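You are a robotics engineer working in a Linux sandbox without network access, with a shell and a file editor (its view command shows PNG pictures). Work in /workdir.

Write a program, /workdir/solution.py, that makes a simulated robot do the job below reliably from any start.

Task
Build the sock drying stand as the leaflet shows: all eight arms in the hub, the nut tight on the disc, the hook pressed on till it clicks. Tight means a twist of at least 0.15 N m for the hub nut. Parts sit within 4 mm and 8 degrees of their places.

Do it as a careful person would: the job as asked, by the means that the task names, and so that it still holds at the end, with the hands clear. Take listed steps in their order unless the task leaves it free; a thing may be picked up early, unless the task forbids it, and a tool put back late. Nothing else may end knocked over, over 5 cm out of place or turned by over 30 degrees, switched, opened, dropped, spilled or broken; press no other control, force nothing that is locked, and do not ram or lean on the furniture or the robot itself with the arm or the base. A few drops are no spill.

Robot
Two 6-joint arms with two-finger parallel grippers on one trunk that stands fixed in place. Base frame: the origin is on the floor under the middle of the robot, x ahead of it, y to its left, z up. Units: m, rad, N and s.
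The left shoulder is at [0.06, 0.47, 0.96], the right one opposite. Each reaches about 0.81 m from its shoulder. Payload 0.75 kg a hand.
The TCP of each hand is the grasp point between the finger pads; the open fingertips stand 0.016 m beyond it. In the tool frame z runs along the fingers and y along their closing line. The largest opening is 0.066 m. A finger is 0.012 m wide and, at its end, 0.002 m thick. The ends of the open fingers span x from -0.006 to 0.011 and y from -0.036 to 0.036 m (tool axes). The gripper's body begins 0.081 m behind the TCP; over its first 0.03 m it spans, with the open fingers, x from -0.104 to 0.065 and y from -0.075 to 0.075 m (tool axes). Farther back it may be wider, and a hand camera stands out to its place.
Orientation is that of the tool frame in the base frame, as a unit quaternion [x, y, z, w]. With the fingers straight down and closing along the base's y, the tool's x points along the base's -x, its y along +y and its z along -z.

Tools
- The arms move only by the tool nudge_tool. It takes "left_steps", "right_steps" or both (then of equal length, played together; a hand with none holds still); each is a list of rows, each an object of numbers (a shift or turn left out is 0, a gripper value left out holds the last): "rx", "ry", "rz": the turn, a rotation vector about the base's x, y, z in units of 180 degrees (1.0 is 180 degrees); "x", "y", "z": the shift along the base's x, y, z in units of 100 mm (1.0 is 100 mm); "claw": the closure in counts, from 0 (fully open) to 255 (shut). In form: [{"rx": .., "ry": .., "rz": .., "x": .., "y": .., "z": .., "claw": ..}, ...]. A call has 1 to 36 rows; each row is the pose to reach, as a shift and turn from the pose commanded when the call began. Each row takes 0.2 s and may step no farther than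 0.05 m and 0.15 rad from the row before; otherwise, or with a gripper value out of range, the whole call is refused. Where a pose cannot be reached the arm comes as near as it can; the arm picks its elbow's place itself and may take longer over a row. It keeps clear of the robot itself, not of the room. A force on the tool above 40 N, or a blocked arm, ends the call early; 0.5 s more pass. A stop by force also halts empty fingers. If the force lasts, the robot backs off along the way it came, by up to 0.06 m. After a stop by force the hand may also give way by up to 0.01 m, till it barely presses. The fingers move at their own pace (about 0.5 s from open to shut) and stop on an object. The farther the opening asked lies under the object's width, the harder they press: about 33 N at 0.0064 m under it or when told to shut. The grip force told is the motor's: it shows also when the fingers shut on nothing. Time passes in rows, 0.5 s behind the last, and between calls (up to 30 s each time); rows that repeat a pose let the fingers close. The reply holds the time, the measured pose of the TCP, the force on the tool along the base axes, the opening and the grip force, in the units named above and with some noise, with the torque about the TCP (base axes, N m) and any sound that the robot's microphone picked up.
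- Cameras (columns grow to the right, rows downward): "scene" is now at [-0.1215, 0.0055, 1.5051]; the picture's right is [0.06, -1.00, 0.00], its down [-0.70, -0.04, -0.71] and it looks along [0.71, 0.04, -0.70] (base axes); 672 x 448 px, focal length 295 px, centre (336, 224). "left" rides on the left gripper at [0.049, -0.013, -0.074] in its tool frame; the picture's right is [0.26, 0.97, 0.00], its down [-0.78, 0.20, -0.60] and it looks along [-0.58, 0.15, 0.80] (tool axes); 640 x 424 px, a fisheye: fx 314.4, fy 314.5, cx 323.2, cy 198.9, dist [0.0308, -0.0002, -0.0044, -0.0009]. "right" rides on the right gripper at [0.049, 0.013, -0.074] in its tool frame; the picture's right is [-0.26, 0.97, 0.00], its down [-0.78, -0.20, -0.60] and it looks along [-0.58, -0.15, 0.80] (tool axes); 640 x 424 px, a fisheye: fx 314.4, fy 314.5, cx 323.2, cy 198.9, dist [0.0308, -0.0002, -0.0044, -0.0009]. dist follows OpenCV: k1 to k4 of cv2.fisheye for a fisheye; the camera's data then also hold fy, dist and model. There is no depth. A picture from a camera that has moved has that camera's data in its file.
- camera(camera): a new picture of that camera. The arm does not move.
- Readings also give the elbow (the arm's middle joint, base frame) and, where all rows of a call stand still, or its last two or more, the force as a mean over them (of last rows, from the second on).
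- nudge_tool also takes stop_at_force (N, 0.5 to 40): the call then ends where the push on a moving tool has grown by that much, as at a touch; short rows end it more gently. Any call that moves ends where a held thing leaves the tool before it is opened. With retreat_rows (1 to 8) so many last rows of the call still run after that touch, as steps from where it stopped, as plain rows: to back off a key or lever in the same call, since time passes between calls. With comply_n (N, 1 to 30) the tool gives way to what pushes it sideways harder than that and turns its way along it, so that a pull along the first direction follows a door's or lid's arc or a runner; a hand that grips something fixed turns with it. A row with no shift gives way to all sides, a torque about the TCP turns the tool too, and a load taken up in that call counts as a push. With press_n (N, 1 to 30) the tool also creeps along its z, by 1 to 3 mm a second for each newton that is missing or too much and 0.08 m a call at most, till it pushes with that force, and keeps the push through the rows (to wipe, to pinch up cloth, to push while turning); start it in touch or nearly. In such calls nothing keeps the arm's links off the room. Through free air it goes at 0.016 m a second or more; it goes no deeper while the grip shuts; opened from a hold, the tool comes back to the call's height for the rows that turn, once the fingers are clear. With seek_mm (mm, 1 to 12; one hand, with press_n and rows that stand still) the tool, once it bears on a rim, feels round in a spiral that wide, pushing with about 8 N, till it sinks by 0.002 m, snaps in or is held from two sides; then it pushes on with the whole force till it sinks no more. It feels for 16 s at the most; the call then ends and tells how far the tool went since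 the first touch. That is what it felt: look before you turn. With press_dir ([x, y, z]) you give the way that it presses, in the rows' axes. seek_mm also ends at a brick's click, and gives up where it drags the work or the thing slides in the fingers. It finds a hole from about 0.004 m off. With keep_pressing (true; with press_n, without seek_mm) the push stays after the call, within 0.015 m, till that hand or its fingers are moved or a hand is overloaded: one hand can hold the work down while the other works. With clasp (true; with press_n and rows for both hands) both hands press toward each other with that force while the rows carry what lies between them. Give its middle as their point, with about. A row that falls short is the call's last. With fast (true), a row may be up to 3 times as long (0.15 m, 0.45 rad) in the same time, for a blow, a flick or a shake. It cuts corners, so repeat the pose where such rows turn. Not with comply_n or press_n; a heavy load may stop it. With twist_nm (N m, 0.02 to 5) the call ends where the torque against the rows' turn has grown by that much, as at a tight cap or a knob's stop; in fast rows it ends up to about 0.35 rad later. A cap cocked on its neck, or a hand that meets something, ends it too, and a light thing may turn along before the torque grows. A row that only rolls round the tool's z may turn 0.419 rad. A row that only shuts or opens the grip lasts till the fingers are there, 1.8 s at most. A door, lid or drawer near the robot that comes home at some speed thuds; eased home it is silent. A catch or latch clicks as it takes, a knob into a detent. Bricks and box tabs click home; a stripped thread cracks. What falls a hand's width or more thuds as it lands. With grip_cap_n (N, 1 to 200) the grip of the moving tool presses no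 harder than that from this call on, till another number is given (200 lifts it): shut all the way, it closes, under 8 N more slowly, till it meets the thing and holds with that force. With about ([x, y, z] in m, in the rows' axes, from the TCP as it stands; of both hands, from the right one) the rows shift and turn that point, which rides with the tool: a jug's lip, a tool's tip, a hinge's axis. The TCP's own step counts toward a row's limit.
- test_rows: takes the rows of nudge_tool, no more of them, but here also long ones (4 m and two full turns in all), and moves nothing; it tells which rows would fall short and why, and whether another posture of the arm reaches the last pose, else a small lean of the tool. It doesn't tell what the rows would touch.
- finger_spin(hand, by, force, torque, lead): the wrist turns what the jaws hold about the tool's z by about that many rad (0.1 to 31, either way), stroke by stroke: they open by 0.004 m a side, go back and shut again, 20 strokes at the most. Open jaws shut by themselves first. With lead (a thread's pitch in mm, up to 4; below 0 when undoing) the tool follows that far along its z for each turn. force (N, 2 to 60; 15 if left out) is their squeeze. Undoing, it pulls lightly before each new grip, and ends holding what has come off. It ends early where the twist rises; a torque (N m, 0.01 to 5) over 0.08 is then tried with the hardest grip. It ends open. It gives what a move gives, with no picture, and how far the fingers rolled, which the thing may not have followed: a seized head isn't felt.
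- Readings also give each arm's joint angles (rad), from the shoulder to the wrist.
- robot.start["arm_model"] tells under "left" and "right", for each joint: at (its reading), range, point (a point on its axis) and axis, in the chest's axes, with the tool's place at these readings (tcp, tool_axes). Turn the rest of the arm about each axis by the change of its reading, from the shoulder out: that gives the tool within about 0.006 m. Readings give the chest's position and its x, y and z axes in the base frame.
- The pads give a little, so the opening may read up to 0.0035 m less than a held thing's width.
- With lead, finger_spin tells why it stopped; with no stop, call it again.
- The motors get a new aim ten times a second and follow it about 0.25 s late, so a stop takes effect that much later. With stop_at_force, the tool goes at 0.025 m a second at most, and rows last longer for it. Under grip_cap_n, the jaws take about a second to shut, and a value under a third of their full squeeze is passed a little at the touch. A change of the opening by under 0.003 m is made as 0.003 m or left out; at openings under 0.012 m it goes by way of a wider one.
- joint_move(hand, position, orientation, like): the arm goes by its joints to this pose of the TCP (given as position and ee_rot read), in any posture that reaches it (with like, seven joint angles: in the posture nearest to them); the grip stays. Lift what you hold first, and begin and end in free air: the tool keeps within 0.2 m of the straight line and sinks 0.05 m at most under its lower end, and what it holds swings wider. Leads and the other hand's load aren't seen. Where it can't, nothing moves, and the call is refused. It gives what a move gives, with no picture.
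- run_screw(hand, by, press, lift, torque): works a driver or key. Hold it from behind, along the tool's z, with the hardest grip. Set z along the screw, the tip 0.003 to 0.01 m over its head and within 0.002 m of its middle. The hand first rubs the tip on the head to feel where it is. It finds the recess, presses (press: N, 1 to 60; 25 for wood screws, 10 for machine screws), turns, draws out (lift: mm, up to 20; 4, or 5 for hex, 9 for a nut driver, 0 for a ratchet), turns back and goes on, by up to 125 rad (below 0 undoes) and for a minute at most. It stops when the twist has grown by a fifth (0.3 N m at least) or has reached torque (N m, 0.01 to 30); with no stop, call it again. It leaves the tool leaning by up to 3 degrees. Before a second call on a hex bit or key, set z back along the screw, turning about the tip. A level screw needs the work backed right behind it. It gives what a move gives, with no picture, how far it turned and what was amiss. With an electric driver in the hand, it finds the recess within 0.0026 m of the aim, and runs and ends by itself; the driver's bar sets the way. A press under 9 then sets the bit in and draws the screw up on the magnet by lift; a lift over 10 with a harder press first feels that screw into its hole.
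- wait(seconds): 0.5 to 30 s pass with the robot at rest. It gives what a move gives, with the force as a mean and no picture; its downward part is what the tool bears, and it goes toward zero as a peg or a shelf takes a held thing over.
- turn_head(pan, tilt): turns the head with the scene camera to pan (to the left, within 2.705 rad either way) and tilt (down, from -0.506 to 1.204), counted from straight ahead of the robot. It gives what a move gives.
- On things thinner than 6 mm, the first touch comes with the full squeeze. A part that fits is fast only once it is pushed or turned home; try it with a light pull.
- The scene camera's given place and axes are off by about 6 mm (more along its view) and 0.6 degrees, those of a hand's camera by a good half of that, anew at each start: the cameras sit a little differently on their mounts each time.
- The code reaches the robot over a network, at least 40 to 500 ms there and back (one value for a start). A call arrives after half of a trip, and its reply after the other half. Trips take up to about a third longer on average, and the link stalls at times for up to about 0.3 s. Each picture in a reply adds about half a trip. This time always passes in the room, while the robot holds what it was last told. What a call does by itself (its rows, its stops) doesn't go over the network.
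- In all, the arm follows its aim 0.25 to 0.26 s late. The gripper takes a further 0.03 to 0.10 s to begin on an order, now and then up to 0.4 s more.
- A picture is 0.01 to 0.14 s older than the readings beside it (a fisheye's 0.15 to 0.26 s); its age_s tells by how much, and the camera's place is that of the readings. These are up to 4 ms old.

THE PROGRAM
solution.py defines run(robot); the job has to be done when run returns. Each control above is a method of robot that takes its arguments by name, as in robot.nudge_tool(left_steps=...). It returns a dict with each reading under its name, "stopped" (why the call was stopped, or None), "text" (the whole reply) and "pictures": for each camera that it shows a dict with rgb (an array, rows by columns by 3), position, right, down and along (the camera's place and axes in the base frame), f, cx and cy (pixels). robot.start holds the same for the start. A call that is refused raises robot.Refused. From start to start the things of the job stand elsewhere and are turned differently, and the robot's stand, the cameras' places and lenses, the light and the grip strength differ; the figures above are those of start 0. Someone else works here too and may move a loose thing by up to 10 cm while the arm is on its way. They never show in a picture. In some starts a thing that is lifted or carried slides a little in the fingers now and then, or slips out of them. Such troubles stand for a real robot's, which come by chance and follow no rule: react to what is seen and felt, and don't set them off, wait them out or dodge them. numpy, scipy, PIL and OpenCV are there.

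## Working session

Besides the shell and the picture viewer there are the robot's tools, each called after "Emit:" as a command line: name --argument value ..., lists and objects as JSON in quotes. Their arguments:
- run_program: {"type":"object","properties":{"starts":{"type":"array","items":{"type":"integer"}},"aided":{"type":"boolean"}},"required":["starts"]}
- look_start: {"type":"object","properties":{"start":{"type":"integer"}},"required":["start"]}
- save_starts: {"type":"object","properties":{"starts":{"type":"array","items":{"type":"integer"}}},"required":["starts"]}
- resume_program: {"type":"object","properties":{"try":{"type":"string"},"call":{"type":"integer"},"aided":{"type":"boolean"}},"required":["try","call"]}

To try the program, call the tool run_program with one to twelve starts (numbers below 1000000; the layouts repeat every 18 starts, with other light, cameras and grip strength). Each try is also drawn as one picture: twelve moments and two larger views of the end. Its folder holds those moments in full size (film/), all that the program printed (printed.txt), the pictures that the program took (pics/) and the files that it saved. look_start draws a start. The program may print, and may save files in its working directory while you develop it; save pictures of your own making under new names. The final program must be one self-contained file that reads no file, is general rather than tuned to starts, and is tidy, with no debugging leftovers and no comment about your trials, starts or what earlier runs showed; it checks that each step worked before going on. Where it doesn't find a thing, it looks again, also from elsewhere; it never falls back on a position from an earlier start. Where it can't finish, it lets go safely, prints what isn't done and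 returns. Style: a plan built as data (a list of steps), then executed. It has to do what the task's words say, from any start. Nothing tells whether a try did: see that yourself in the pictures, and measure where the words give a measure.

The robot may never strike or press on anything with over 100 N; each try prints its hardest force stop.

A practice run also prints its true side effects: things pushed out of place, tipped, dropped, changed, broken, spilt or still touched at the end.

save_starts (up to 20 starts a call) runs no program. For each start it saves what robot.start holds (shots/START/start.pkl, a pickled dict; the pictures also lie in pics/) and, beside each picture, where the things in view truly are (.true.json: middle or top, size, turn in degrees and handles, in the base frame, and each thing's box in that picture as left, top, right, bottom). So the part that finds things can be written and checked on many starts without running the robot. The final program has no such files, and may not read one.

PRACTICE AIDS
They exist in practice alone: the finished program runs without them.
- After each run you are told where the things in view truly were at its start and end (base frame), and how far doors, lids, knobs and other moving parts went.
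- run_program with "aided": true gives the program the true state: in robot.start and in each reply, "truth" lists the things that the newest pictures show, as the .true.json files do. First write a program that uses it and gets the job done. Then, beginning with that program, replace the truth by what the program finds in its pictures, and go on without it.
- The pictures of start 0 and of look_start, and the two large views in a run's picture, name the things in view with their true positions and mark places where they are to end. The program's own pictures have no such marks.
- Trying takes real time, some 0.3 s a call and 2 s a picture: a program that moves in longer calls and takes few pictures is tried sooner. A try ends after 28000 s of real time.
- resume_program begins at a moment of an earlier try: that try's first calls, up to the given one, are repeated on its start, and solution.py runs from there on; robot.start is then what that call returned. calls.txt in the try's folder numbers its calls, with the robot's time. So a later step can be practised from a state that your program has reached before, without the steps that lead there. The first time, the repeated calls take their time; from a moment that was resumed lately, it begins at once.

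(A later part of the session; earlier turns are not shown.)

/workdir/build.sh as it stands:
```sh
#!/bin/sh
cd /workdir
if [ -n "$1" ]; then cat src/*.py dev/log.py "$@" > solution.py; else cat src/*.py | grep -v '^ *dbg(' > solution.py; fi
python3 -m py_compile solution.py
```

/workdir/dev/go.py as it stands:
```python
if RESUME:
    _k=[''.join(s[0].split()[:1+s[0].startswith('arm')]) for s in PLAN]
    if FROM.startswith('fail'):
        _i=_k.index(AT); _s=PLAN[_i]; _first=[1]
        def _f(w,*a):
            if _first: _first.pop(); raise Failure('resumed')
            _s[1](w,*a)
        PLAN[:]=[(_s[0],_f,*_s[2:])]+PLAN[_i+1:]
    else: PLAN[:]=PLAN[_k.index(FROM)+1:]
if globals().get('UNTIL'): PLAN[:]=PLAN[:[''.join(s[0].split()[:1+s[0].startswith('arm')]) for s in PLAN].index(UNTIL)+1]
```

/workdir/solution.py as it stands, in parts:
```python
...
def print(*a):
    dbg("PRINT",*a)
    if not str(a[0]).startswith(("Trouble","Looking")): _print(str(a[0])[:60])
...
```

View /workdir/runs/032_start31/film.png

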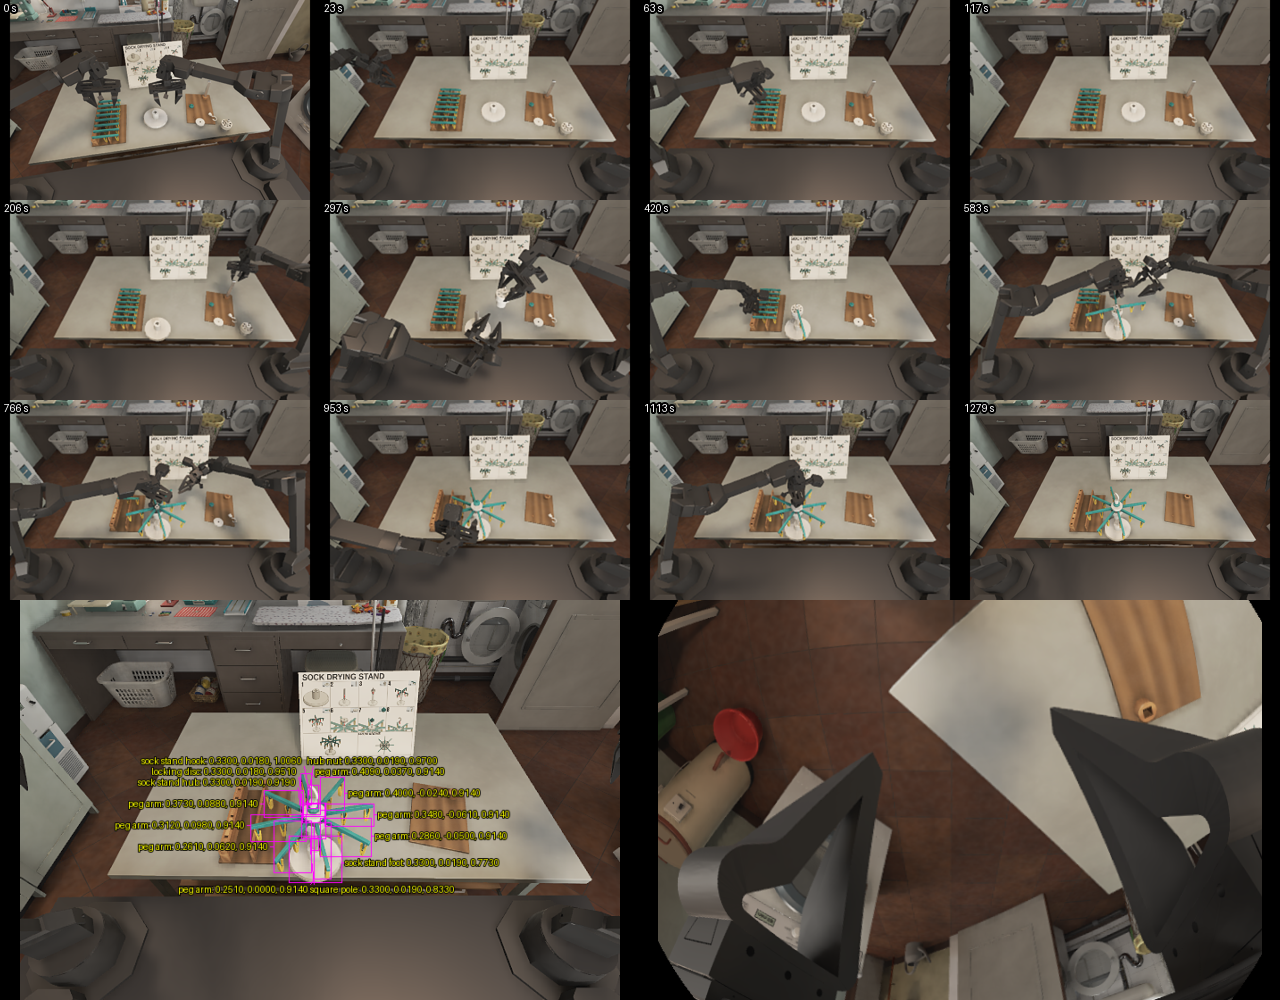

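```bash
cd /workdir && ./build.sh && wc solution.py && grep -nE "dbg|fmt\(|mark\(|note\(|traceback|truth|pickle|open\(" solution.py; awk 'length>130{print FILENAME": "FNR": "length}' solution.py; python3 -m pyflakes solution.py 2>&1 | head; python3 -m pylint --version 2>&1 | head -1; cat src/10_geometry.py src/15_shapes.py src/18_parts.py
```

```text
  2212  13635 111160 solution.py
solution.py: 1308: 131
solution.py: 1857: 131
python3.13: No module named pyflakes
python3.13: No module named pylint
"""Builds the sock drying stand: pole, hub, eight arms, disc, nut and hook.

The arms first calibrate themselves from their own pictures. Parts are found by matching the edges of
their models to the pictures, each fit is steered by eye, and each step is checked before the next.
"""
import contextlib
import dataclasses
import functools
import itertools

import cv2
import numpy as np
from scipy import sparse
from scipy.optimize import linear_sum_assignment
from scipy.sparse.csgraph import connected_components, shortest_path
from scipy.spatial import ConvexHull
from scipy.spatial.transform import Rotation

MM = 0.001
DEG = np.pi / 180
UP = np.array([0.0, 0.0, 1.0])


class Failure(Exception):
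    """Something did not work out; the step may be tried again."""


class Stopped(Failure):
    """The robot ended a move early."""


# ---------------------------------------------------------------- poses (4 x 4 matrices)

def unit(v):
    v = np.asarray(v, float)
    return v / (np.linalg.norm(v, axis=-1, keepdims=True) + 1e-12)


def pose(position=(0, 0, 0), axes=np.eye(3)):
    T = np.eye(4)
    T[:3, :3], T[:3, 3] = axes, position
    return T


def shift(x=0.0, y=0.0, z=0.0):
    return pose((x, y, z))


def turn(axis, angle):
    i, j = {"x": (1, 2), "y": (2, 0), "z": (0, 1)}[axis]
    T = np.eye(4)
    T[i, i] = T[j, j] = np.cos(angle)
    T[j, i] = np.sin(angle)
    T[i, j] = -T[j, i]
    return T


def inverse(T):
    return pose(-T[:3, 3] @ T[:3, :3], T[:3, :3].T)


def apply(T, points):
    return np.asarray(points) @ T[:3, :3].T + T[:3, 3]


def nudged(T, step):
    """The pose shifted by step[:3] and turned about its own origin by step[3:], both in the outer axes."""
    return pose(T[:3, 3] + step[:3], Rotation.from_rotvec(step[3:]).as_matrix() @ T[:3, :3])


def between(A, B):
    """The step for which nudged(A, step) is B."""
    return np.r_[B[:3, 3] - A[:3, 3], Rotation.from_matrix(B[:3, :3] @ A[:3, :3].T).as_rotvec()]


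def heading(v):
    return np.arctan2(v[1], v[0])


def wrapped(angle, period=2 * np.pi):
    return (angle + period / 2) % period - period / 2


def angle_between(a, b):
    return np.arccos(np.clip(unit(a) @ unit(b), -1, 1))


def cross_matrices(v):
    return np.cross(np.eye(3), v[..., None, :])


# ---------------------------------------------------------------- kinematics

UPPER_ARM = (0.0595, 0.0, 0.3)
FOREARM = 0.3
HAND = 0.1998
CHAIN = (("z", (0, 0, 0)), ("y", UPPER_ARM), ("y", (0, 0, 0)), ("z", (0, 0, FOREARM)), ("y", (0, 0, 0)),
         ("z", (0, 0, HAND)))


def forward(shoulder, q):
    """The tool's pose, and a point and the direction of each joint's axis."""
    T, points, axes = shoulder, [], []
    for (axis, link), angle in zip(CHAIN, q):
        points.append(T[:3, 3])
        axes.append(T[:3, "xyz".index(axis)])
        T = T @ turn(axis, angle) @ pose(link)
    return T, np.array(points), np.array(axes)


def backward(shoulder, T):
    """Joint angles for one or many tool poses, with the elbow up and the wrist bent forward; NaN if too far."""
    T = inverse(shoulder) @ T
    x, y, z = np.moveaxis(T[..., :3, 3] - HAND * T[..., :3, 2], -1, 0)
    upper, crank = np.linalg.norm(UPPER_ARM), np.arctan2(UPPER_ARM[0], UPPER_ARM[2])
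    cosine = (x ** 2 + y ** 2 + z ** 2 - upper ** 2 - FOREARM ** 2) / (2 * upper * FOREARM)
    bend = np.arccos(np.where(np.abs(cosine) <= 1, cosine, np.nan))
    waist = np.arctan2(y, x)
    slope = np.arctan2(np.hypot(x, y), z) + bend - np.arctan2(FOREARM * np.sin(bend), upper + FOREARM * cosine)
    c, s, C, S = (f(angle)[..., None] for angle in (waist, slope) for f in (np.cos, np.sin))
    outward, sideways = c * T[..., 0, :3] + s * T[..., 1, :3], c * T[..., 1, :3] - s * T[..., 0, :3]
    under, ahead = C * outward - S * T[..., 2, :3], S * outward + C * T[..., 2, :3]
    return np.stack([waist, slope - bend - crank, bend + crank, np.arctan2(sideways[..., 2], under[..., 2]),
                     np.arccos(np.clip(ahead[..., 2], -1, 1)), np.arctan2(ahead[..., 1], -ahead[..., 0])], -1)


def jacobian(shoulder, q, point):
    """How a point that rides with the tool shifts and turns for each joint."""
    _, points, axes = forward(shoulder, q)
    return np.vstack([np.cross(axes, point - points).T, axes.T])


# ---------------------------------------------------------------- shapes (drawn in mm, kept in m)

class Shape:
    """Convex solids, and samples of the edges that a camera may see of them.

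    An edge sample is a point, a direction and a radius. With a radius it stands for the outline of a round
    body about that point, to the left or the right by its sign."""

    def __init__(self, hulls=(), edges=np.zeros((0, 7))):
        self.hulls, self.edges = list(hulls), edges

    def __add__(self, other):
        return Shape(self.hulls + other.hulls, np.vstack([self.edges, other.edges]))

    def at(self, T):
        edges = np.c_[apply(T, self.edges[:, :3]), self.edges[:, 3:6] @ T[:3, :3].T, self.edges[:, 6]]
        return Shape([apply(T, hull) for hull in self.hulls], edges)

    def faces(self):
        planes = [np.unique(ConvexHull(hull).equations.round(6), axis=0) for hull in self.hulls]
        return np.vstack(planes), np.cumsum([0] + [len(p) for p in planes[:-1]])

    def corners(self):
        return np.vstack(self.hulls)

    def ball(self):
        centre = (self.corners.min(0) + self.corners.max(0)) / 2
        return centre, np.linalg.norm(self.corners - centre, axis=1).max()

    def cloud(self):
        """Corners and points along the edges, some millimetres apart."""
        points = np.vstack(self.hulls + [self.edges[:, :3]])
        return points[np.unique(np.round(points / (5 * MM)), axis=0, return_index=True)[1]]

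    def distance(self, points):
        """How far outside the solids the points are, at the least."""
        planes, first = self.faces
        return np.maximum.reduceat(points @ planes[:, :3].T + planes[:, 3], first, 1).min(1)

    def blocks(self, points, eye, margin):
        """Which of the lines from the eye to the points pass through the solids, grown by the margin."""
        planes, first = self.faces
        start = planes[:, :3] @ eye + planes[:, 3] - margin
        slope = (points - eye) @ planes[:, :3].T + 1e-12
        enter = np.maximum.reduceat(np.where(slope < 0, -start / slope, 0), first, 1)
        leave = np.minimum.reduceat(np.where(slope > 0, -start / slope, 1), first, 1)
        return np.any((enter > 0) & (enter < np.minimum(leave, 1)), 1)


def joined(shapes):
    return sum(shapes, Shape())


def line(points, radius=0.0, spacing=2.03):
    """The edge along a row of points; with a radius, the two outlines of a rod along them."""
    points = np.asarray(points, float)
    steps = np.diff(points, axis=0)
    run = np.r_[0, np.cumsum(np.linalg.norm(steps, axis=1))]
    count = max(2, int(run[-1] / spacing))
    where = (np.arange(count) + 0.5) * run[-1] / count
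    piece = np.searchsorted(run, where) - 1
    direction = unit(steps[piece])
    samples = (points[piece] + direction * (where - run[piece])[:, None]) * MM
    sides = (radius, -radius) if radius else (0,)
    return Shape([], np.vstack([np.c_[samples, direction, np.full(count, side * MM)] for side in sides]))


def loop(points):
    return line(np.vstack([points, points[:1]]))


def circle(radius, z, corners=96):
    angle = np.arange(corners) * 2 * np.pi / corners
    return np.c_[radius * np.cos(angle), radius * np.sin(angle), np.full(corners, z)]


def rectangle(x0, x1, y0, y1, z):
    return np.array([[x0, y0, z], [x1, y0, z], [x1, y1, z], [x0, y1, z]], float)


def prism(bottom, top):
    uprights = joined(line(pair) for pair in zip(bottom, top))
    return Shape([np.vstack([bottom, top]) * MM]) + loop(bottom) + loop(top) + uprights


def block(x0, x1, y0, y1, z0, z1):
    return prism(rectangle(x0, x1, y0, y1, z0), rectangle(x0, x1, y0, y1, z1))


def drum(radius, z0, z1):
    solid = Shape([np.vstack([circle(radius, z0, 20), circle(radius, z1, 20)]) * MM])
    return solid + loop(circle(radius, z0)) + loop(circle(radius, z1)) + line([[0, 0, z0], [0, 0, z1]], radius)


def wire(points, radius):
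    ball = radius * np.vstack([np.eye(3), -np.eye(3)])
    hulls = [np.vstack([a + ball, b + ball]) * MM for a, b in zip(points, points[1:])]
    return Shape(hulls) + line(points, radius)


def hidden(points, eye, screens, margin=0.0):
    """Which points the screens hide from the eye. A screen is a shape, its pose and a margin of its own."""
    result = np.zeros(len(points), bool)
    for shape, T, own_margin in screens:
        centre, radius = shape.ball
        offset = apply(T, centre) - eye
        along = np.clip(unit(points - eye) @ offset, 0, np.linalg.norm(points - eye, axis=1))
        near = ~result & (offset @ offset - along * (2 * unit(points - eye) @ offset - along) < (radius + 0.01) ** 2)
        if near.any():
            back = inverse(T)
            result[near] = shape.blocks(apply(back, points[near]), apply(back, eye), own_margin + margin)
    return result


def clearance(bodies, others, enough=0.03):
    """The least gap between two lists of shapes with their poses, as far as it is less than enough."""
    least = enough
    for pair in itertools.product(bodies, others):
        for (shape, T), (other, U) in (pair, pair[::-1]):
            relative = inverse(U) @ T
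            centre, radius = other.ball
            if np.linalg.norm(apply(relative, shape.ball[0]) - centre) > shape.ball[1] + radius + least:
                break
            points = apply(relative, shape.cloud)
            points = points[np.linalg.norm(points - centre, axis=1) < radius + max(least, 0)]
            least = other.distance(points).min(initial=least)
    return least


def footprint_gap(shape, T, points):
    """How far, seen from above, the points lie outside a shape's convex outline."""
    sides = ConvexHull(apply(T, shape.corners)[:, :2]).equations
    return (points[..., :2] @ sides[:, :2].T + sides[:, 2]).max(-1)


FINGER = (prism(rectangle(-4, 7.5, 0, 2, 16), rectangle(-11, 20, 0, 18, -42))
          + prism(rectangle(-11, 24, 0, 19, -42), rectangle(-13, 29, 0, 26, -52))
          + prism(rectangle(-13, 29, 0, 26, -52), rectangle(-15, 20, 0, 27, -81)))
OTHER_FINGER = FINGER.at(np.diag([1.0, -1, 1, 1]))
PALM = (block(-32, 32, -75, 75, -125, -81) + block(-104, -32, -32, 32, -150, -81)
        + block(32, 65, -32, 32, -115, -66) + block(-35, 35, -35, 35, -225, -125))
FOREARM_LINK = block(-35, 35, -35, 35, -300, 30)
UPPER_LINK = block(-30, 45, -45, 45, 0, 335)


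def hand_bodies(tool, opening):
    return [(FINGER, tool @ shift(y=opening / 2)), (OTHER_FINGER, tool @ shift(y=-opening / 2)), (PALM, tool)]


# ---------------------------------------------------------------- the things of the job

@dataclasses.dataclass(eq=False)
class Kind:
    """A kind of thing: its shape, how many turns about its z look alike (0: all), and how it may lie."""
    name: str
    shape: Shape
    sides: int
    tilts: tuple = (0,)
    teal: bool = False

    def rests(self):
        """Its poses at rest on the plane z = 0, with its middle over the origin."""
        turned = [turn("x", tilt * DEG) @ pose(-self.shape.ball[0]) for tilt in self.tilts]
        return [shift(z=-apply(T, self.shape.cloud)[:, 2].min()) @ T for T in turned]


def square(half, z):
    return rectangle(-half, half, -half, half, z)


def around(shape, count):
    return joined(shape.at(turn("z", 2 * np.pi * k / count)) for k in range(count))


def cone(radius0, z0, radius1, z1):
    return Shape([np.vstack([circle(radius0, z0, 20), circle(radius1, z1, 20)]) * MM]) + loop(circle(radius1, z1))


def plate(corners, half_width):
    """A flat piece in the plane y = 0, from its corners (x, z)."""
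    return prism(*(np.insert(np.array(corners, float), 1, y, 1) for y in (-half_width, half_width)))


def lobes(z):
    return circle(1, z, 32) * np.c_[np.tile([[15.4], [14.9], [14.4], [14.9]], (8, 2)), np.ones(32)]


def peg(x):
    return plate([(x - 4.2, -48), (x + 4.2, -48), (x + 7.6, -6), (x - 7.6, -6)], 3.9)


BOW = [[15 * np.cos(a), 0, 42 + 15 * np.sin(a)] for a in np.linspace(-43, 188, 13) * DEG]
BAR = plate([(-4.9, 0), (126.5, 3.4), (126.5, 13.6), (-4.9, 13.6)], 3.95) + block(-4.4, 4.4, -3.3, 3.3, -17, 0)
KNOB = (Shape([np.vstack([circle(15, 5.5, 8), circle(15, 14.3, 8), circle(11, 16, 8)]) * MM])
        + loop(lobes(5.5)) + loop(lobes(14.3)) + line([[0, 0, 5.5], [0, 0, 14.3]], 15.1))
HUB_SOCKET = Shape([np.vstack([square(8, 1), square(8, 2)]) * MM]) + loop(square(8.1, 0))

FOOT = Kind("foot", drum(75.3, 0, 9.5) + cone(75.3, 9.5, 71.4, 16) + drum(20, 16, 61) + loop(square(8.05, 61)), 4)
POLE = Kind("pole", prism(square(6.3, 0), square(7.9, 2.5)) + block(-7.9, 7.9, -7.9, 7.9, 2.5, 147.5)
            + prism(square(7.9, 147.5), square(6.3, 150)), 4, (0, 90))
HUB = Kind("hub", drum(19, 0, 38) + drum(29, 38, 61.4) + drum(11, 61.4, 75) + drum(3.8, 75, 96.3) + HUB_SOCKET
           + around(loop(rectangle(14.75, 24.05, -3.7, 3.7, 61.4)), 8), 4, (0, 76, 90))
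PEG_ARM = Kind("arm", BAR + peg(56) + peg(114.3), 1, (90, -90), teal=True)
DISC = Kind("disc", drum(26.9, 0.3, 9.6) + loop(circle(4.5, 0.3)) + loop(circle(4.5, 9.6)), 0)
NUT = Kind("nut", KNOB.at(turn("z", np.pi / 8)) + drum(9.4, 0.3, 5.5) + loop(circle(4.2, 0.3))
           + drum(10.9, 16, 18.8) + drum(3.3, 18.8, 28.2), 8, (0, 90, 135), teal=True)
HOOK = Kind("hook", Shape(drum(9, 0, 17).hulls) + line([[0, 0, 0.5], [0, 0, 16]], 9, 1) + loop(circle(8.9, 0))
            + loop(circle(3.9, 0)) + wire(np.array([[0, 0, 18], [0, 0, 25]] + BOW), 2.88), 1, (98, -98, 0))
RACK = Kind("arm board", block(-90, 90, -140, 140, 0, 6) + block(-77.5, -53.5, -138, 138, 6, 62)
            + block(14, 24, -139, 139, 6, 62), 1)
BOARD = Kind("hub board", block(-85, 85, -125, 125, 0, 8) + drum(18, 8, 28).at(shift(0.045, 0.09))
             + drum(3, 8, 16).at(shift(-0.045, -0.085)), 1)
LEAFLET = Kind("leaflet", plate([(-96, 0), (45, 265), (47, 0)], 210), 1)

RACK_SLOTS = [shift(-0.0653, 0.036 * (k - 3.5), 0.062) for k in range(8)]
END_FOR_END = shift(z=0.15) @ turn("x", np.pi)
CUP = shift(0.045, 0.09, 0.008)
WEDGED_IN_CUP = [CUP @ shift(z=0.013) @ turn("z", k * np.pi / 2) @ turn("x", 13 * DEG) for k in range(4)]
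```

```bash
cd /workdir && cat src/35_fitting.py src/55_bench.py
```

```text
# ---------------------------------------------------------------- fitting shapes to pictures

FAINT = 0.016


def outline(edges, eye):
    """Where the edge samples lie for an eye at this place."""
    centre, direction, radius = edges[:, :3], edges[:, 3:6], edges[:, 6:]
    sight = np.cross(direction, np.cross(eye - centre, direction))
    sine = np.minimum(np.abs(radius) / (np.linalg.norm(sight, axis=1, keepdims=True) + 1e-9), 1)
    return centre + radius * np.sqrt(1 - sine ** 2) * np.cross(direction, unit(sight)) + abs(radius) * sine * unit(sight)


class Probe:
    """The edges that one view shows near the edges of a shape, up to reach pixels to either side."""

    def __init__(self, shape, T, view, screens, reach, stride=1):
        eye = view.pose[:3, 3]
        own_eye = apply(inverse(T), eye)
        local = outline(shape.edges[::stride], own_eye)
        points, direction = apply(T, local), shape.edges[::stride, 3:6] @ T[:3, :3].T
        seen = view.shows(view.project(points)) & (np.abs(np.sum(unit(points - eye) * direction, 1)) < 0.97)
        seen[seen] = ~shape.blocks(local[seen], own_eye, -0.15 * MM)
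        seen[seen] = ~hidden(points[seen], eye, view.screens + list(screens))
        self.samples, self.points, self.count = stride * np.flatnonzero(seen), points[seen], seen.sum()
        if not self.count:
            return
        self.pixels = view.project(self.points)
        by_shift = (view.project(self.points[:, None] + 1e-5 * np.eye(3)) - self.pixels[:, None]) * 1e5
        along = np.einsum("ni,nij->nj", direction[seen], by_shift)
        self.weight = np.minimum(np.linalg.norm(along, axis=1) * 2 * MM / 5, 1)
        self.normal = unit(along)[:, ::-1] * [1, -1]
        across = np.einsum("nij,nj->ni", by_shift, self.normal)
        self.by_step = np.c_[across, np.cross(self.points - T[:3, 3], across)]
        self.roughness = 0.5 * MM * np.linalg.norm(across, axis=1)
        self.sight = unit(self.points.mean(0) - eye)

        offsets = np.arange(-reach - 1, reach + 2)
        track = self.pixels[:, None] + offsets[:, None] * self.normal[:, None]
        x, y = view.slopes_at(track)
        nx, ny = self.normal.T[..., None, None].astype(np.float32)
        rise, skew = np.sqrt(((x * nx + y * ny) ** 2).mean(2)), ((y * nx - x * ny) ** 2).mean(2)
        before, here, after = rise[:, :-2], rise[:, 1:-1], rise[:, 2:]
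        power = np.maximum(here ** 2 - 4 * skew[:, 1:-1], 0) * ((here > before) & (here >= after))
        self.strength = power / (power + FAINT ** 2) * (0.7 + 0.3 * np.tanh(here / (6 * FAINT)))
        bend = np.minimum(before + after - 2 * here, -1e-6)
        self.place = offsets[1:-1] + np.clip((before - after) / (2 * bend), -0.5, 0.5)
        self.reach = reach

    def match(self, step, blur):
        """For the shape moved by this step: how well each sample lies on an edge, and how far that is."""
        miss = self.place - (self.by_step @ step)[:, None]
        pull = self.strength * np.exp(-0.5 * (miss / blur) ** 2)
        return pull.max(1), (pull * miss).sum(1) / (pull.sum(1) + 1e-9)

    def rate(self, steps, blur):
        """The same, roughly, for many steps at once."""
        nearness = np.exp(-0.5 * (np.arange(-3 * blur, 3 * blur + 1) / blur) ** 2)
        spread = np.minimum(cv2.filter2D(self.strength, -1, nearness[None], borderType=cv2.BORDER_CONSTANT), 0.9)
        column = np.clip(np.rint(self.by_step @ steps.T).astype(int) + self.reach + 1, 0, 2 * self.reach + 2)
        return self.weight @ np.take_along_axis(np.pad(spread, ((0, 0), (1, 1))), column, 1)


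@dataclasses.dataclass
class Fit:
    pose: np.ndarray
    quality: float = 0.0
    support: float = 0.0
    covariance: np.ndarray = None
    strays: np.ndarray = None

    @property
    def merit(self):
        """The share of its edges that were found, marked down where they are few."""
        return self.quality * self.support / (self.support + 8)


def refine(shape, T, views, screens, expected, stiffness, rounds):
    """Draws a shape onto the nearest edges.

    Each camera may stray a little from its place, and more along its sight, as apparent size tells little."""
    strays = np.zeros((len(views), 6))
    for blurs in rounds:
        probes = [Probe(shape, nudged(T, own), view, screens, int(3 * blurs[0] + 2))
                  for view, own in zip(views, strays)]
        step, moves = np.zeros(6), np.zeros_like(strays)
        for blur in blurs:
            normal, pull = stiffness.copy(), stiffness @ (between(T, expected) - step)
            support, total, own_terms = 0.0, 1e-9, []
            for k, probe in enumerate(probes):
                if not probe.count:
                    continue
                hold, miss = probe.match(step + moves[k], blur)
                weight = probe.weight * hold / (hold + 0.25) / (blur ** 2 + probe.roughness ** 2)
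                H, g = weight * probe.by_step.T @ probe.by_step, weight * probe.by_step.T @ miss
                growth = np.abs(probe.by_step[:, :3] @ probe.sight)
                lengthwise = probe.sight * min(0.4 * (weight @ growth) / (weight @ growth ** 2 + 1e-9), 0.008)
                tether = np.linalg.inv(views[k].stray ** 2 * np.eye(3) + np.outer(lengthwise, lengthwise))
                loose = np.linalg.inv(H[:3, :3] + tether)
                own_pull = g[:3] - tether @ (strays[k] + moves[k])[:3]
                normal += H - H[:, :3] @ loose @ H[:3]
                pull += g - H[:, :3] @ loose @ own_pull
                own_terms.append((k, loose @ own_pull, loose @ H[:3]))
                support, total = support + probe.weight @ hold, total + probe.weight.sum()
            change = np.linalg.solve(normal, pull)
            step += change
            for k, free, tied in own_terms:
                moves[k, :3] += free - tied @ change
        T, strays = nudged(T, step), strays + moves
    sideways = [np.cross(probe.sight, np.cross(own[:3], probe.sight)) if probe.count else np.zeros(3)
                for probe, own in zip(probes, strays)]
    return Fit(T, support / total, support, np.linalg.inv(normal), np.array(sideways))


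def ranked(shape, poses, views, screens=()):
    """The poses, those first at which the views show the most edges near the shape's."""
    def rating(T):
        probes = [Probe(shape, T, view, screens, 6, stride=3) for view in views]
        return sum(probe.weight @ (probe.match(np.zeros(6), 2)[0] - 0.15) for probe in probes if probe.count)

    return sorted(poses, key=rating, reverse=True)


def fit(shape, T, spread, views, screens=(), frame=None, tries=4):
    """The pose near T at which the shape's edges best match the views.

    spread tells how far it may shift and turn along the axes of the frame; without one, about its middle."""
    frame = pose(apply(T, shape.ball[0])) if frame is None else frame
    axes = frame[:3, :3]
    factor = np.block([[axes, cross_matrices(frame[:3, 3] - T[:3, 3]) @ axes], [0 * axes, axes]]) * spread
    stiffness = np.linalg.inv(factor @ factor.T)
    draws = np.random.default_rng(0).normal(size=(1500, 6))
    steps, rating, moves = draws @ factor.T, np.zeros(len(draws)), []
    for view in views:
        first = Probe(shape, T, view, screens, 1, stride=3)
        if first.count > 5:
            moves.append(first.by_step[::max(1, first.count // 12)] @ steps.T)
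            size = np.sqrt(np.mean(moves[-1] ** 2))
            probe = Probe(shape, T, view, screens, int(min(3 * size + 3, 60)), stride=3)
            rating += probe.rate(steps, int(np.clip(size / 4, 2, 4)))
    if not moves:
        return Fit(T)
    moves, starts = np.vstack(moves), [T]
    for _ in range(tries - 1):
        best = rating.argmax()
        if rating[best] > 0:
            starts.append(nudged(T, steps[best]))
            rating[np.mean((moves - moves[:, [best]]) ** 2, 0) < 3.0 ** 2] = 0
    rough = [refine(shape, start, views, screens, T, stiffness, [(3, 3, 2, 2), (2, 1.4, 1, 1)])
             for start in starts]
    best = max(rough, key=lambda f: f.support * f.quality - 0.2 * between(T, f.pose) @ stiffness @ between(T, f.pose))
    return refine(shape, best.pose, views, screens, T, stiffness, [(1.6, 1.3, 1, 0.8, 0.8, 0.8)])


# ---------------------------------------------------------------- what stands where

FOUND, SURE = 0.3, 0.45


@dataclasses.dataclass(eq=False)
class Thing:
    """A thing and its pose, if that is known. Its holder is the foot, the rack or the board that it is stuck in."""
    kind: Kind
    pose: np.ndarray = None
    last_pose: np.ndarray = None
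    holder: Kind = None

    @property
    def middle(self):
        return apply(self.pose, self.kind.shape.ball[0])

    @property
    def fitted(self):
        return self.holder is FOOT

    def lose(self):
        self.last_pose, self.pose, self.holder = self.pose, None, None


class Bench:
    """The table, the things on it, and the robot's own fixed parts."""

    def __init__(self, rig):
        self.rig = rig
        kinds = [FOOT, RACK, BOARD, LEAFLET, POLE, HUB, DISC, NUT, HOOK] + [PEG_ARM] * 8
        self.things = [Thing(kind) for kind in kinds]
        shoulders = [arm.shoulder_read for arm in rig.arms.values()]
        self.heights = shoulders[0][2, 3] - np.arange(0.15, 0.29, LAYER)
        self.height, self.rim, self.table_edge = self.heights[0], None, None
        self.fixed = [(block(-400, 118, -590, 590, -200, -125), np.mean(shoulders, 0))]
        self.fixed += [(drum(88, -125, -35) + drum(60, -35, 35), T) for T in shoulders]

    def the(self, kind):
        return next(thing for thing in self.things if thing.kind is kind)

    def bodies(self, *but):
        """The things whose places are known, other than these and those in the hands."""
        but += tuple(arm.held for arm in self.rig.arms.values())
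        return [(thing.kind.shape, thing.pose) for thing in self.things if thing.pose is not None and thing not in but]

    def screens(self, but=None):
        held = [body for arm in self.rig.arms.values() if arm.held is not but for body in self.load(arm)]
        return [(shape, T, 0.3 * MM) for shape, T in self.bodies(but) + held]

    def load(self, arm, q=None):
        return [(arm.held.kind.shape, arm.tool(q) @ arm.hold)] if arm.held else []

    def room(self, bodies, others, enough=0.03):
        """The least gap from the bodies to the others, the table and the robot's fixed parts."""
        lowest = min(apply(T, shape.corners)[:, 2].min() for shape, T in bodies)
        return clearance(bodies, others + self.fixed, min(enough, lowest - self.height))

    def inset(self, points):
        """How far inside the table's rim the points are."""
        return -np.max(points[..., :2] @ self.rim[:, :2].T + self.rim[:, 2], -1)

    def match(self, thing, at, views, spread, frame=None, wider=None):
        """The best fit of a thing near a pose, within the wider spread if that fits clearly better."""
        screens = self.screens(thing)
        found = fit(thing.kind.shape, at, spread, views, screens, frame)
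        if wider is not None:
            farther = fit(thing.kind.shape, at, wider, views, screens, frame, tries=6)
            dbg('   wider', 'm %.2f s %.0f' % (farther.merit, farther.support), fmt(1e3 * between(at, farther.pose))) if farther.merit > max(0.25, 1.04 * found.merit) else 0
            found = farther if farther.merit > 1.15 * found.merit else found
            if found.merit < FOUND + 0.05 and thing.kind is PEG_ARM:
                slid = look_alike(thing.kind, found.pose, views, screens)
                found = slid if slid.merit > 1.3 * found.merit else found
        dbg('   refit', thing.kind.name, 'm %.2f s %.0f' % (found.merit, found.support), fmt(1e3 * between(at, found.pose)), note(views, thing.kind, found))
        return found if (teal_share(thing.kind, found.pose, views, screens) > 0.4) == thing.kind.teal else Fit(at)

    def refit(self, thing, views, spread, frame=None, wider=None):
        """Corrects a thing's pose from new views. Returns the fit, or None if the views do not show the thing there."""
        found = self.match(thing, thing.pose, views, spread, frame, wider)
        if found.merit < FOUND:
            return None
        self.move(thing, found.pose)
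        return found

    def move(self, thing, T):
        for part in self.group(thing):
            if part is not thing:
                part.pose = T @ inverse(thing.pose) @ part.pose
        thing.pose = T

    def find(self, thing, relief, least=SURE, heights=None, kind=None):
        """Seeks a thing in its holder, where it was, and wherever it may rest. Tells whether a fit has the least merit."""
        def views_of(T):
            return best_views(relief.views, apply(T, kind.shape.ball[0]))

        if thing.fitted:
            return self.find_stand(relief)
        kind, lost, options = kind or thing.kind, thing.last_pose is not None, []
        snug, loose = [1.5 * MM] * 3 + [0.02] * 3, [3 * MM, 3 * MM, 5 * MM, 0.1, 0.1, 0.05]
        for holder, T in self.holders(thing):
            found = self.match(thing, T, views_of(T), snug)
            if found.merit > (0.55 if lost else FOUND):
                break
            options.append(found)
        else:
            if lost:
                options += [self.match(thing, T, views_of(T), snug, T, loose) for T in self.wedged(thing) + [thing.last_pose]]
            heights = [self.height, self.height + 8 * MM] if heights is None else heights
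            options.append(search(kind, relief, heights, self.bodies(*self.group(thing))))
            holder, found = None, max(options, key=lambda option: option.merit)
            if found.merit > 0.2 and (kind.sides > 1 or kind is PEG_ARM):
                found = max(found, look_alike(kind, found.pose, views_of(found.pose), self.screens(thing)),
                            key=lambda option: option.merit)
            dbg('   search', kind.name, 'm %.2f s %.0f' % (found.merit, found.support), found.pose is not None and fmt(found.pose[:3, 3] * 1e3), '%.2f' % options[-1].merit)
            if found.merit + 0.08 * (kind is NUT) < least:
                return False
        self.move(thing, found.pose)
        thing.holder = holder
        if kind is POLE and lost and (thing.middle - thing.last_pose[:3, 3] + 0.06 * UP) @ thing.pose[:3, 2] < 0:
            thing.pose = thing.pose @ END_FOR_END
        relief.explain(thing.kind.shape, thing.pose)
        return True

    def find_stand(self, relief):
        """Seeks what has been built so far: the foot first, and then how the whole is turned."""
        foot, best = self.the(FOOT), Fit(None)
        whole = joined(part.kind.shape.at(inverse(foot.pose) @ part.pose) for part in self.group(foot))
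        screens = [(*body, 0) for body in self.bodies(*self.group(foot))]
        spread, yaw = [3 * MM, 3 * MM, MM, 0.004, 0.004, 0.03], heading(foot.pose[:3, 0])
        for T in relief.guesses(FOOT, FOOT.rests[0], [self.height], each=1):
            views = best_views(relief.views, T[:3, 3], 4)
            place = pose(fit(FOOT.shape, T, spread, views, screens).pose[:3, 3])
            T = ranked(whole, [place @ turn("z", yaw + angle * DEG) for angle in range(-44, 45, 2)], views, screens)[0]
            best = max(best, fit(whole, T, spread, views, screens, T), key=lambda found: found.merit)
        dbg('   stand', 'm %.2f s %.0f' % (best.merit, best.support), best.pose is not None and fmt(between(foot.pose, best.pose) * 1e3))
        if best.merit > FOUND - 0.05:
            self.move(foot, best.pose)
        return best.merit > FOUND - 0.05

    def group(self, thing):
        """The thing and all that goes with it."""
        return [part for part in self.things if part is thing or part.holder is (FOOT if thing.fitted else thing.kind)]

    def find_near(self, thing, views, spot, least):
        relief = Relief(best_views(views, spot, 6) or views, spot[:2] + np.array([[-0.2], [0.2]]) * (1 + (thing.kind is RACK) / 2))
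        for shape, T in self.bodies(*self.group(thing)) + [(self.table_edge, np.eye(4))]:
            relief.explain(shape, T)
        return self.find(thing, relief, least)

    def wedged(self, thing):
        """The poses in which the pole may stick in the mouth of its cup."""
        board = self.the(BOARD).pose
        return [board @ T for T in WEDGED_IN_CUP] if thing.kind is POLE and board is not None else []

    def holders(self, thing):
        """The free places of the cup or the rack that are made for this thing."""
        holder, places = {POLE: (BOARD, [CUP]), PEG_ARM: (RACK, RACK_SLOTS)}.get(thing.kind, (BOARD, []))
        if self.the(holder).pose is None:
            return []
        taken = [T[:3, 3] for shape, T in self.bodies(thing) if shape is thing.kind.shape]
        places = [self.the(holder).pose @ place for place in places]
        return [(holder, T) for T in places if all(np.linalg.norm(T[:3, 3] - other) > 0.015 for other in taken)]

    def survey(self, views):
        """Finds the table's height and rim, and as many of the things as the views show."""
        relief, foot = Relief(views), self.the(FOOT)
        if not self.find(foot, relief, FOUND + 0.06, self.heights):
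            raise Failure("the foot is not to be seen")
        self.height = foot.pose[2, 3]
        rim = relief.table_top(self.height, foot.middle)
        self.rim, self.table_edge = ConvexHull(rim).equations, loop(np.insert(rim, 2, self.height, 1) / MM)
        relief.explain(self.table_edge, np.eye(4))
        full_rack = Kind("full rack", RACK.shape + joined(PEG_ARM.shape.at(slot) for slot in RACK_SLOTS), 1)
        for kind, looks in ((RACK, full_rack), (BOARD, BOARD), (LEAFLET, LEAFLET)):
            self.find(self.the(kind), relief, FOUND + 0.06, [self.height], looks)
        self.height = np.median([T[2, 3] for _, T in self.bodies(self.the(LEAFLET))])
        for thing in self.things[9:] + self.things[4:9]:
            self.find(thing, relief)
```

```bash
cd /workdir && cat src/40_search.py
```

```text
# ---------------------------------------------------------------- searching the table

CELL, LAYER = 3 * MM, 6 * MM
WORK_AREA = np.array([[0.15, -0.72], [0.93, 0.66]])
PAIRS = np.triu_indices(3)


def screened(view, screens, step=8):
    """Which pixels show nothing of the table, since they lie outside the lens or on one of the screens."""
    rows, columns = view.rgb.shape[:2]
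    pixels = np.stack(np.meshgrid(np.arange(columns // step), np.arange(rows // step)), -1) * step + (step - 1) / 2
    far = apply(view.pose, 2 * view.rays(pixels)).reshape(-1, 3)
    blind = hidden(far, view.pose[:3, 3], screens, 3 * MM).reshape(pixels.shape[:2]) | ~view.shows(pixels)
    return cv2.resize(blind.astype(np.float32), (columns, rows)) > 0.2


def edge_directions(view):
    """A picture at half size of which directions in space the edges allow, and of where it shows the room."""
    x, y = (1e-4 * slope.astype(np.float32) for slope in view.slopes)
    xx, xy, yy = (cv2.GaussianBlur((a * b).mean(2), (0, 0), 1.3)[::2, ::2] for a, b in ((x, x), (x, y), (y, y)))
    clear = ~screened(view, view.screens)[::2, ::2]
    strength = clear * np.hypot(xx - yy, 2 * xy) / (xx + yy + FAINT ** 2)
    angle = np.arctan2(2 * xy, xx - yy) / 2
    pixels = 2.0 * np.stack(np.meshgrid(*map(np.arange, xx.shape[::-1])), -1)
    ray = view.rays(pixels) @ view.pose[:3, :3].T
    across = unit(view.rays(pixels + np.stack([np.cos(angle), np.sin(angle)], -1)) @ view.pose[:3, :3].T - ray)
    along = np.cross(ray, across)
    i, j = PAIRS
    tensor = strength[..., None] * (along[..., i] * along[..., j] - across[..., i] * across[..., j])
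    return tensor[..., :3].astype(np.float32), np.dstack([tensor[..., 3:], clear]).astype(np.float32)


def template(shape, count=70):
    """Some of the edge samples that are seen from above: points and directions."""
    samples = []
    for eye in circle(0.2, 0.33, 5) + shape.ball[0]:
        points = outline(shape.edges, eye)
        samples.append(np.c_[points, shape.edges[:, 3:6]][~shape.blocks(points, eye, -0.15 * MM)])
    samples = np.vstack(samples)
    return np.random.default_rng(0).permutation(samples[samples[:, 2] < 0.16])[:count]


class Relief:
    """The edges that the views agree on, in level layers over an area."""

    def __init__(self, views, area=WORK_AREA):
        self.views, self.origin = views, area[0]
        self.size = np.ceil((area[1] - area[0]) / CELL / 4).astype(int) * 4
        self.pictures = [edge_directions(view) for view in views]
        self.layers, self.explained = {}, np.zeros((0, 3))

    def overlays(self, z):
        """For each view: the pixel of each cell at this height, and how well the view resolves it."""
        x, y = ((np.arange(-1, n // 4 + 1) * 4 + 1.5) * CELL + start for n, start in zip(self.size, self.origin))
        points = np.stack(np.broadcast_arrays(x[:, None], y, z), -1)
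        for view in self.views:
            distance = np.linalg.norm(points - view.pose[:3, 3], axis=2)
            coarse = np.dstack([view.project(points), np.minimum(0.3 / distance, 1) ** 2]).astype(np.float32)
            fine = cv2.resize(coarse, None, fx=4, fy=4)[4:-4, 4:-4]
            yield fine[..., :2].copy(), fine[..., 2:]

    def layer(self, number):
        if number not in self.layers:
            total = 0
            for halves, (pixels, weight) in zip(self.pictures, self.overlays(number * LAYER)):
                total += weight * np.dstack([cv2.remap(half, pixels / 2, None, cv2.INTER_LINEAR) for half in halves])
            self.layers[number] = total[..., :6] / (total[..., 6:] + 0.08)
            self.erase(number, self.explained)
        return self.layers[number]

    def erase(self, number, points):
        marks = np.zeros(self.size + 2, np.uint8)
        cells = (points[np.abs(points[:, 2] - number * LAYER) < 2.5 * LAYER, :2] - self.origin) / CELL
        marks[tuple(np.clip(np.rint(cells).astype(int) + 1, 0, self.size + 1).T)] = 1
        self.layers[number][cv2.dilate(marks[1:-1, 1:-1], np.ones((5, 5), np.uint8)) > 0] *= 0.2

    def explain(self, shape, T):
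        """Takes out the edges of a thing that has been found."""
        points = apply(T, shape.edges[:, :3])
        self.explained = np.vstack([self.explained, points])
        for number in self.layers:
            self.erase(number, points)

    def rate(self, samples, T):
        """How well a template at this pose, shifted to each cell, matches the edges."""
        rating = np.zeros(self.size, np.float32)
        cells = np.rint(apply(T, samples[:, :3]) / [CELL, CELL, LAYER]).astype(int)
        for (i, j, k), direction in zip(cells, samples[:, 3:] @ T[:3, :3].T):
            form = (np.outer(direction, direction) * (2 - np.eye(3)))[PAIRS].astype(np.float32)
            here, there = (tuple(slice(max(0, s * d), max(0, n + s * d)) for d, n in zip((i, j), self.size))
                           for s in (-1, 1))
            rating[here] += self.layer(int(k))[there] @ form
        return rating / len(samples)

    def guesses(self, kind, rest, heights, places=3, each=3):
        """Likely poses of a thing that rests this way at one of these heights: a few at each of a few places."""
        period = 2 * np.pi / (max(kind.sides, 1) if rest[2, 2] > 0.99 else 1)
        turns = int(period * min(kind.shape.ball[1], 0.1) / (6 * MM)) + 2 if kind.sides else 1
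        samples, peaks, groups = template(kind.shape.at(rest)), [], []
        for z, yaw in itertools.product(heights, np.arange(turns) * period / turns):
            rating = self.rate(samples, shift(z=z) @ turn("z", yaw))
            for _ in range(places):
                _, best, _, cell = cv2.minMaxLoc(rating)
                peaks.append((best, self.origin + CELL * np.array(cell[::-1]), z, yaw))
                cv2.circle(rating, cell, 8, -1, -1)
        for _, where, z, yaw in sorted(peaks, key=lambda peak: -peak[0]):
            if len(groups) < places and all(np.linalg.norm(where - centre) >= 0.024 for centre, _ in groups):
                groups.append((where, []))
            for centre, yaws in groups:
                apart = all(abs(wrapped(yaw - other, period)) > period / 5 for other in yaws)
                if np.linalg.norm(where - centre) < 0.024 and len(yaws) < each and apart:
                    yaws.append(yaw)
                    yield shift(*where, z) @ turn("z", yaw) @ rest

    def table_top(self, z, spot):
        """The outline of the table, by the colour that it has around this spot."""
        votes, total = np.zeros(self.size), np.zeros(self.size)
        cells = np.stack(np.meshgrid(*map(np.arange, self.size), indexing="ij"), -1) * CELL + self.origin
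        ring = np.abs(np.linalg.norm(cells - spot[:2], axis=2) - 0.13) < 0.04
        for view, (pixels, weight) in zip(self.views, self.overlays(z)):
            colour = np.log(cv2.remap(cv2.blur(view.rgb, (3, 3)), pixels, None, cv2.INTER_LINEAR) + 10.0)
            seen = cv2.remap(1 - screened(view, view.screens).astype(np.uint8), pixels, None, cv2.INTER_NEAREST) > 0
            if (seen & ring).sum() > 0.3 * ring.sum():
                change = colour - np.median(colour[seen & ring], 0)
                votes += weight[..., 0] * seen * (change.std(2) < 0.07) * (change.mean(2) > -0.45)
                total += weight[..., 0] * seen
        bare = cv2.morphologyEx((votes > 0.6 * total).astype(np.uint8), cv2.MORPH_OPEN, np.ones((7, 7), np.uint8))
        patches = cv2.connectedComponents(bare)[1]
        points = cells[patches == np.bincount(patches[bare > 0]).argmax()]
        return points[ConvexHull(points).vertices]


def best_views(views, point, count=7):
    """The nearest views that show this point."""
    showing = [view for view in views if view.shows(view.project(point), 15)
               and not hidden(point[None], view.pose[:3, 3], view.screens)[0]]
    return sorted(showing, key=lambda view: np.linalg.norm(view.pose[:3, 3] - point))[:count]


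def is_teal(rgb):
    red, green, blue = np.moveaxis(rgb, -1, 0).astype(float)
    return (green > 1.25 * red + 5) & (blue > 1.1 * red)


def teal_share(kind, T, views, screens):
    """How much of the thing's first solid looks teal."""
    hull = kind.shape.hulls[0]
    mixes = np.random.default_rng(0).dirichlet(np.full(len(hull), 3 / len(hull)), 40)
    points, marks = apply(T, mixes @ hull), [np.zeros(1)]
    for view in views:
        pixels = view.project(points)
        seen = view.shows(pixels) & ~hidden(points, view.pose[:3, 3], view.screens + list(screens))
        marks.append(is_teal(view.rgb[tuple(np.rint(pixels[seen]).astype(int).T[::-1])]))
    return np.concatenate(marks).mean()


def evenness(shape, T, views, screens):
    """From 0, where only one side of the shape lies on edges, as it would on any straight line, to 1."""
    weaker, both = 0.0, 1e-9
    for probe in (Probe(shape, T, view, screens, 4) for view in views):
        if probe.count > 5:
            offsets, found = probe.pixels - probe.pixels.mean(0), probe.weight * probe.match(np.zeros(6), 0.8)[0]
            side = offsets @ np.linalg.svd(offsets, full_matrices=False)[2][1] > 0
            weaker, both = weaker + min(found[side].sum(), found[~side].sum()), both + found.sum()
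    return 2 * weaker / both


def fallen_arm_guesses(relief, height, others):
    """Likely poses of an arm that lies anyhow: along the longest teal streak that the other things do not explain."""
    steps = [np.arange(0, extent, 4 * MM) for extent in (*relief.size * CELL, 0.23)]
    points = np.stack(np.meshgrid(*steps), -1).reshape(-1, 3) + [*relief.origin, height + 3 * MM]
    known = [(shape, T, 0) for shape, T in others if shape in (PEG_ARM.shape, NUT.shape)]
    votes = np.zeros(len(points))
    for view in relief.views:
        marks = np.where(is_teal(view.rgb), 1, -0.7) * ~screened(view, view.screens) * ~screened(view, known, 2)
        pixels = view.project(points)
        seen = view.shows(pixels)
        votes[seen] += marks[tuple(np.rint(pixels[seen]).astype(int).T[::-1])]
    points = points[votes > max(1.5, 0.6 * votes.max())]
    if len(points) < 25:
        return []
    streaks = [points[(np.linalg.norm(np.cross(points - a, unit(b - a)), axis=1) < 8 * MM)
                      & (np.linalg.norm(points - (a + b) / 2, axis=1) < 0.08 * (np.linalg.norm(b - a) > 0.02))]
               for a, b in np.random.default_rng(0).choice(points, (300, 2))]
    streak = max(streaks + [points[:3]], key=len)
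    middle = streak.mean(0)
    axes = np.linalg.svd(streak - middle, full_matrices=False)[2].T
    poses = [pose(middle, axes * np.linalg.det(axes)) @ turn("z", end) @ turn("x", roll * DEG) @ shift(-along * MM, 0, -7 * MM)
             for end in (0, np.pi) for roll in range(0, 360, 15) for along in range(36, 85, 8)]
    poses = [T for T in poses if apply(T, PEG_ARM.shape.corners)[:, 2].min() > height - 0.01]
    return ranked(PEG_ARM.shape, poses, best_views(relief.views, middle, 4), [(*body, 0) for body in others])[:8]


def search(kind, relief, heights, others):
    """The best fit of a thing that rests somewhere in the relief, clear of the other things."""
    screens = [(shape, T, -0.5 * MM) for shape, T in others]
    middle, radius = kind.shape.ball
    lean = min(0.1, 0.1 * (0.04 / radius) ** 2)
    spread = [3 * MM] * 3 + [lean, lean, 5 * MM / radius if kind.sides else 0.001]
    best, guesses = Fit(None), itertools.chain(*(relief.guesses(kind, rest, heights) for rest in kind.rests))
    if kind is PEG_ARM:
        spread, guesses = [4 * MM] * 3 + [0.1] * 3, fallen_arm_guesses(relief, heights[0], others)
    for T in guesses:
        if clearance([(kind.shape, T)], others, 0) < -9.5 * MM:
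            continue
        views = best_views(relief.views, apply(T, middle))
        found = fit(kind.shape, T, spread, views, screens, tries=3)
        if (found.merit > best.merit and (teal_share(kind, found.pose, views, screens) > 0.5) == kind.teal
                and evenness(kind.shape, found.pose, views, screens) > 0.4):
            best = found
    return best


def look_alike(kind, T, views, screens):
    """The best fit among the poses that look much like T: slid along the thing's length, or turned about its axis."""
    changes = [np.eye(4)]
    if kind in (PEG_ARM, POLE):
        changes += [pose(np.eye(3)[2 * (kind is POLE)] * slide * MM) for slide in range(-60, 61, 3)]
    if kind.sides > 1:
        changes += [turn("z", angle * DEG) for angle in range(-180 // kind.sides, 180 // kind.sides, 5)]
    likely = ranked(kind.shape, [T @ change for change in changes], views, screens)[:3]
    return max((fit(kind.shape, T, [1.5 * MM] * 3 + [0.04] * 3, views, screens, tries=1) for T in likely),
               key=lambda found: found.merit)
```

```bash
cd /workdir && sed -n '1308p;1857p' solution.py; cat dev/sub.py; python3 - <<'E'
import ast,re,collections
src=open('/workdir/solution.py').read(); t=ast.parse(src)
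names=collections.Counter(re.findall(r'[A-Za-z_]\w*',src))
for n in ast.walk(t):
    if isinstance(n,(ast.FunctionDef,ast.ClassDef)) and names[n.name]<2: print('unused def',n.name)
    if isinstance(n,ast.FunctionDef):
        st={x.id for x in ast.walk(n) if isinstance(x,ast.Name) and isinstance(x.ctx,ast.Store)}|{a.arg for a in n.args.args}
        ld={x.id for x in ast.walk(n) if isinstance(x,ast.Name) and isinstance(x.ctx,ast.Load)}
        if st-ld-{'_'}: print(n.name,st-ld)
for n in t.body:
    if isinstance(n,ast.Assign):
        for x in ast.walk(n):
            if isinstance(x,ast.Name) and isinstance(x.ctx,ast.Store) and names[x.id]<2: print('unused',x.id)
at=collections.Counter((x.attr,type(x.ctx).__name__) for x in ast.walk(t) if isinstance(x,ast.Attribute))
print([a for a,c in at if c=='Store' and (a,'Load') not in at])
for k in ('covariance','Stopped','options','quality'): print(k,names[k])
E
grep -n "options)" solution.py | head -20; grep -n "Stopped\|covariance" solution.py; ./build.sh dev/go.py
```

```text
        relief = Relief(best_views(views, spot, 6) or views, spot[:2] + np.array([[-0.2], [0.2]]) * (1 + (thing.kind is RACK) / 2))
ARM_IN_HUB = [Joint(PEG_ARM, HUB, [turn("z", angle * DEG) @ shift(0.0194, 0, 0.0614)], 0.017, 12, (20, 30, 10, 40), (0, 0, -0.017))
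import re,glob
def find(part): return [f for f in sorted(glob.glob('/workdir/src/*.py')) if part in f][0]
def sub(part,old,new):
    f=find(part); s=open(f).read(); assert s.count(old)==1,(s.count(old),old[:80]); open(f,'w').write(s.replace(old,new))
def put(part,name,new):
    """replace def/class `name` (with its decorators) by new text"""
    f=find(part); L=open(f).read().split('\n'); ks=[i for i,l in enumerate(L) if re.match(r'\s*(def|class) %s\b'%name,l)]; assert len(ks)==1,(name,ks)
    a=k=ks[0]; ind=len(L[k])-len(L[k].lstrip())
    while L[a-1].strip().startswith('@'): a-=1
    b=k+1
    while b<len(L) and (not L[b].strip() or len(L[b])-len(L[b].lstrip())>ind): b+=1
    while not L[b-1].strip(): b-=1
    if not new: b+=1 if ind else 2
    L[a:b]=new.strip('\n').split('\n') if new else []; open(f,'w').write('\n'.join(L))
unused def __add__
load {'self'}
['samples', 'rise']
covariance 1
Stopped 3
options 17
quality 3
1002:    def play(self, aims, speed=0.2, opening=None, **options):
1022:            reply = self.rig.call("nudge_tool", **{self.side + "_steps": rows}, **options)
1051:    def glide(self, T, speed=0.12, force=None, **options):
1052:        return self.play(self.aims(self.straight(T), force), speed, **options)
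1108:    def grip(self, opening, **options):
1109:        self.play([self.aim], opening=opening, **options)
28:class Stopped(Failure):
575:    covariance: np.ndarray = None
997:            raise Stopped(reply["stopped"])
1026:                raise Stopped(reply["stopped"] or f"the {self.side} arm fell short")
```

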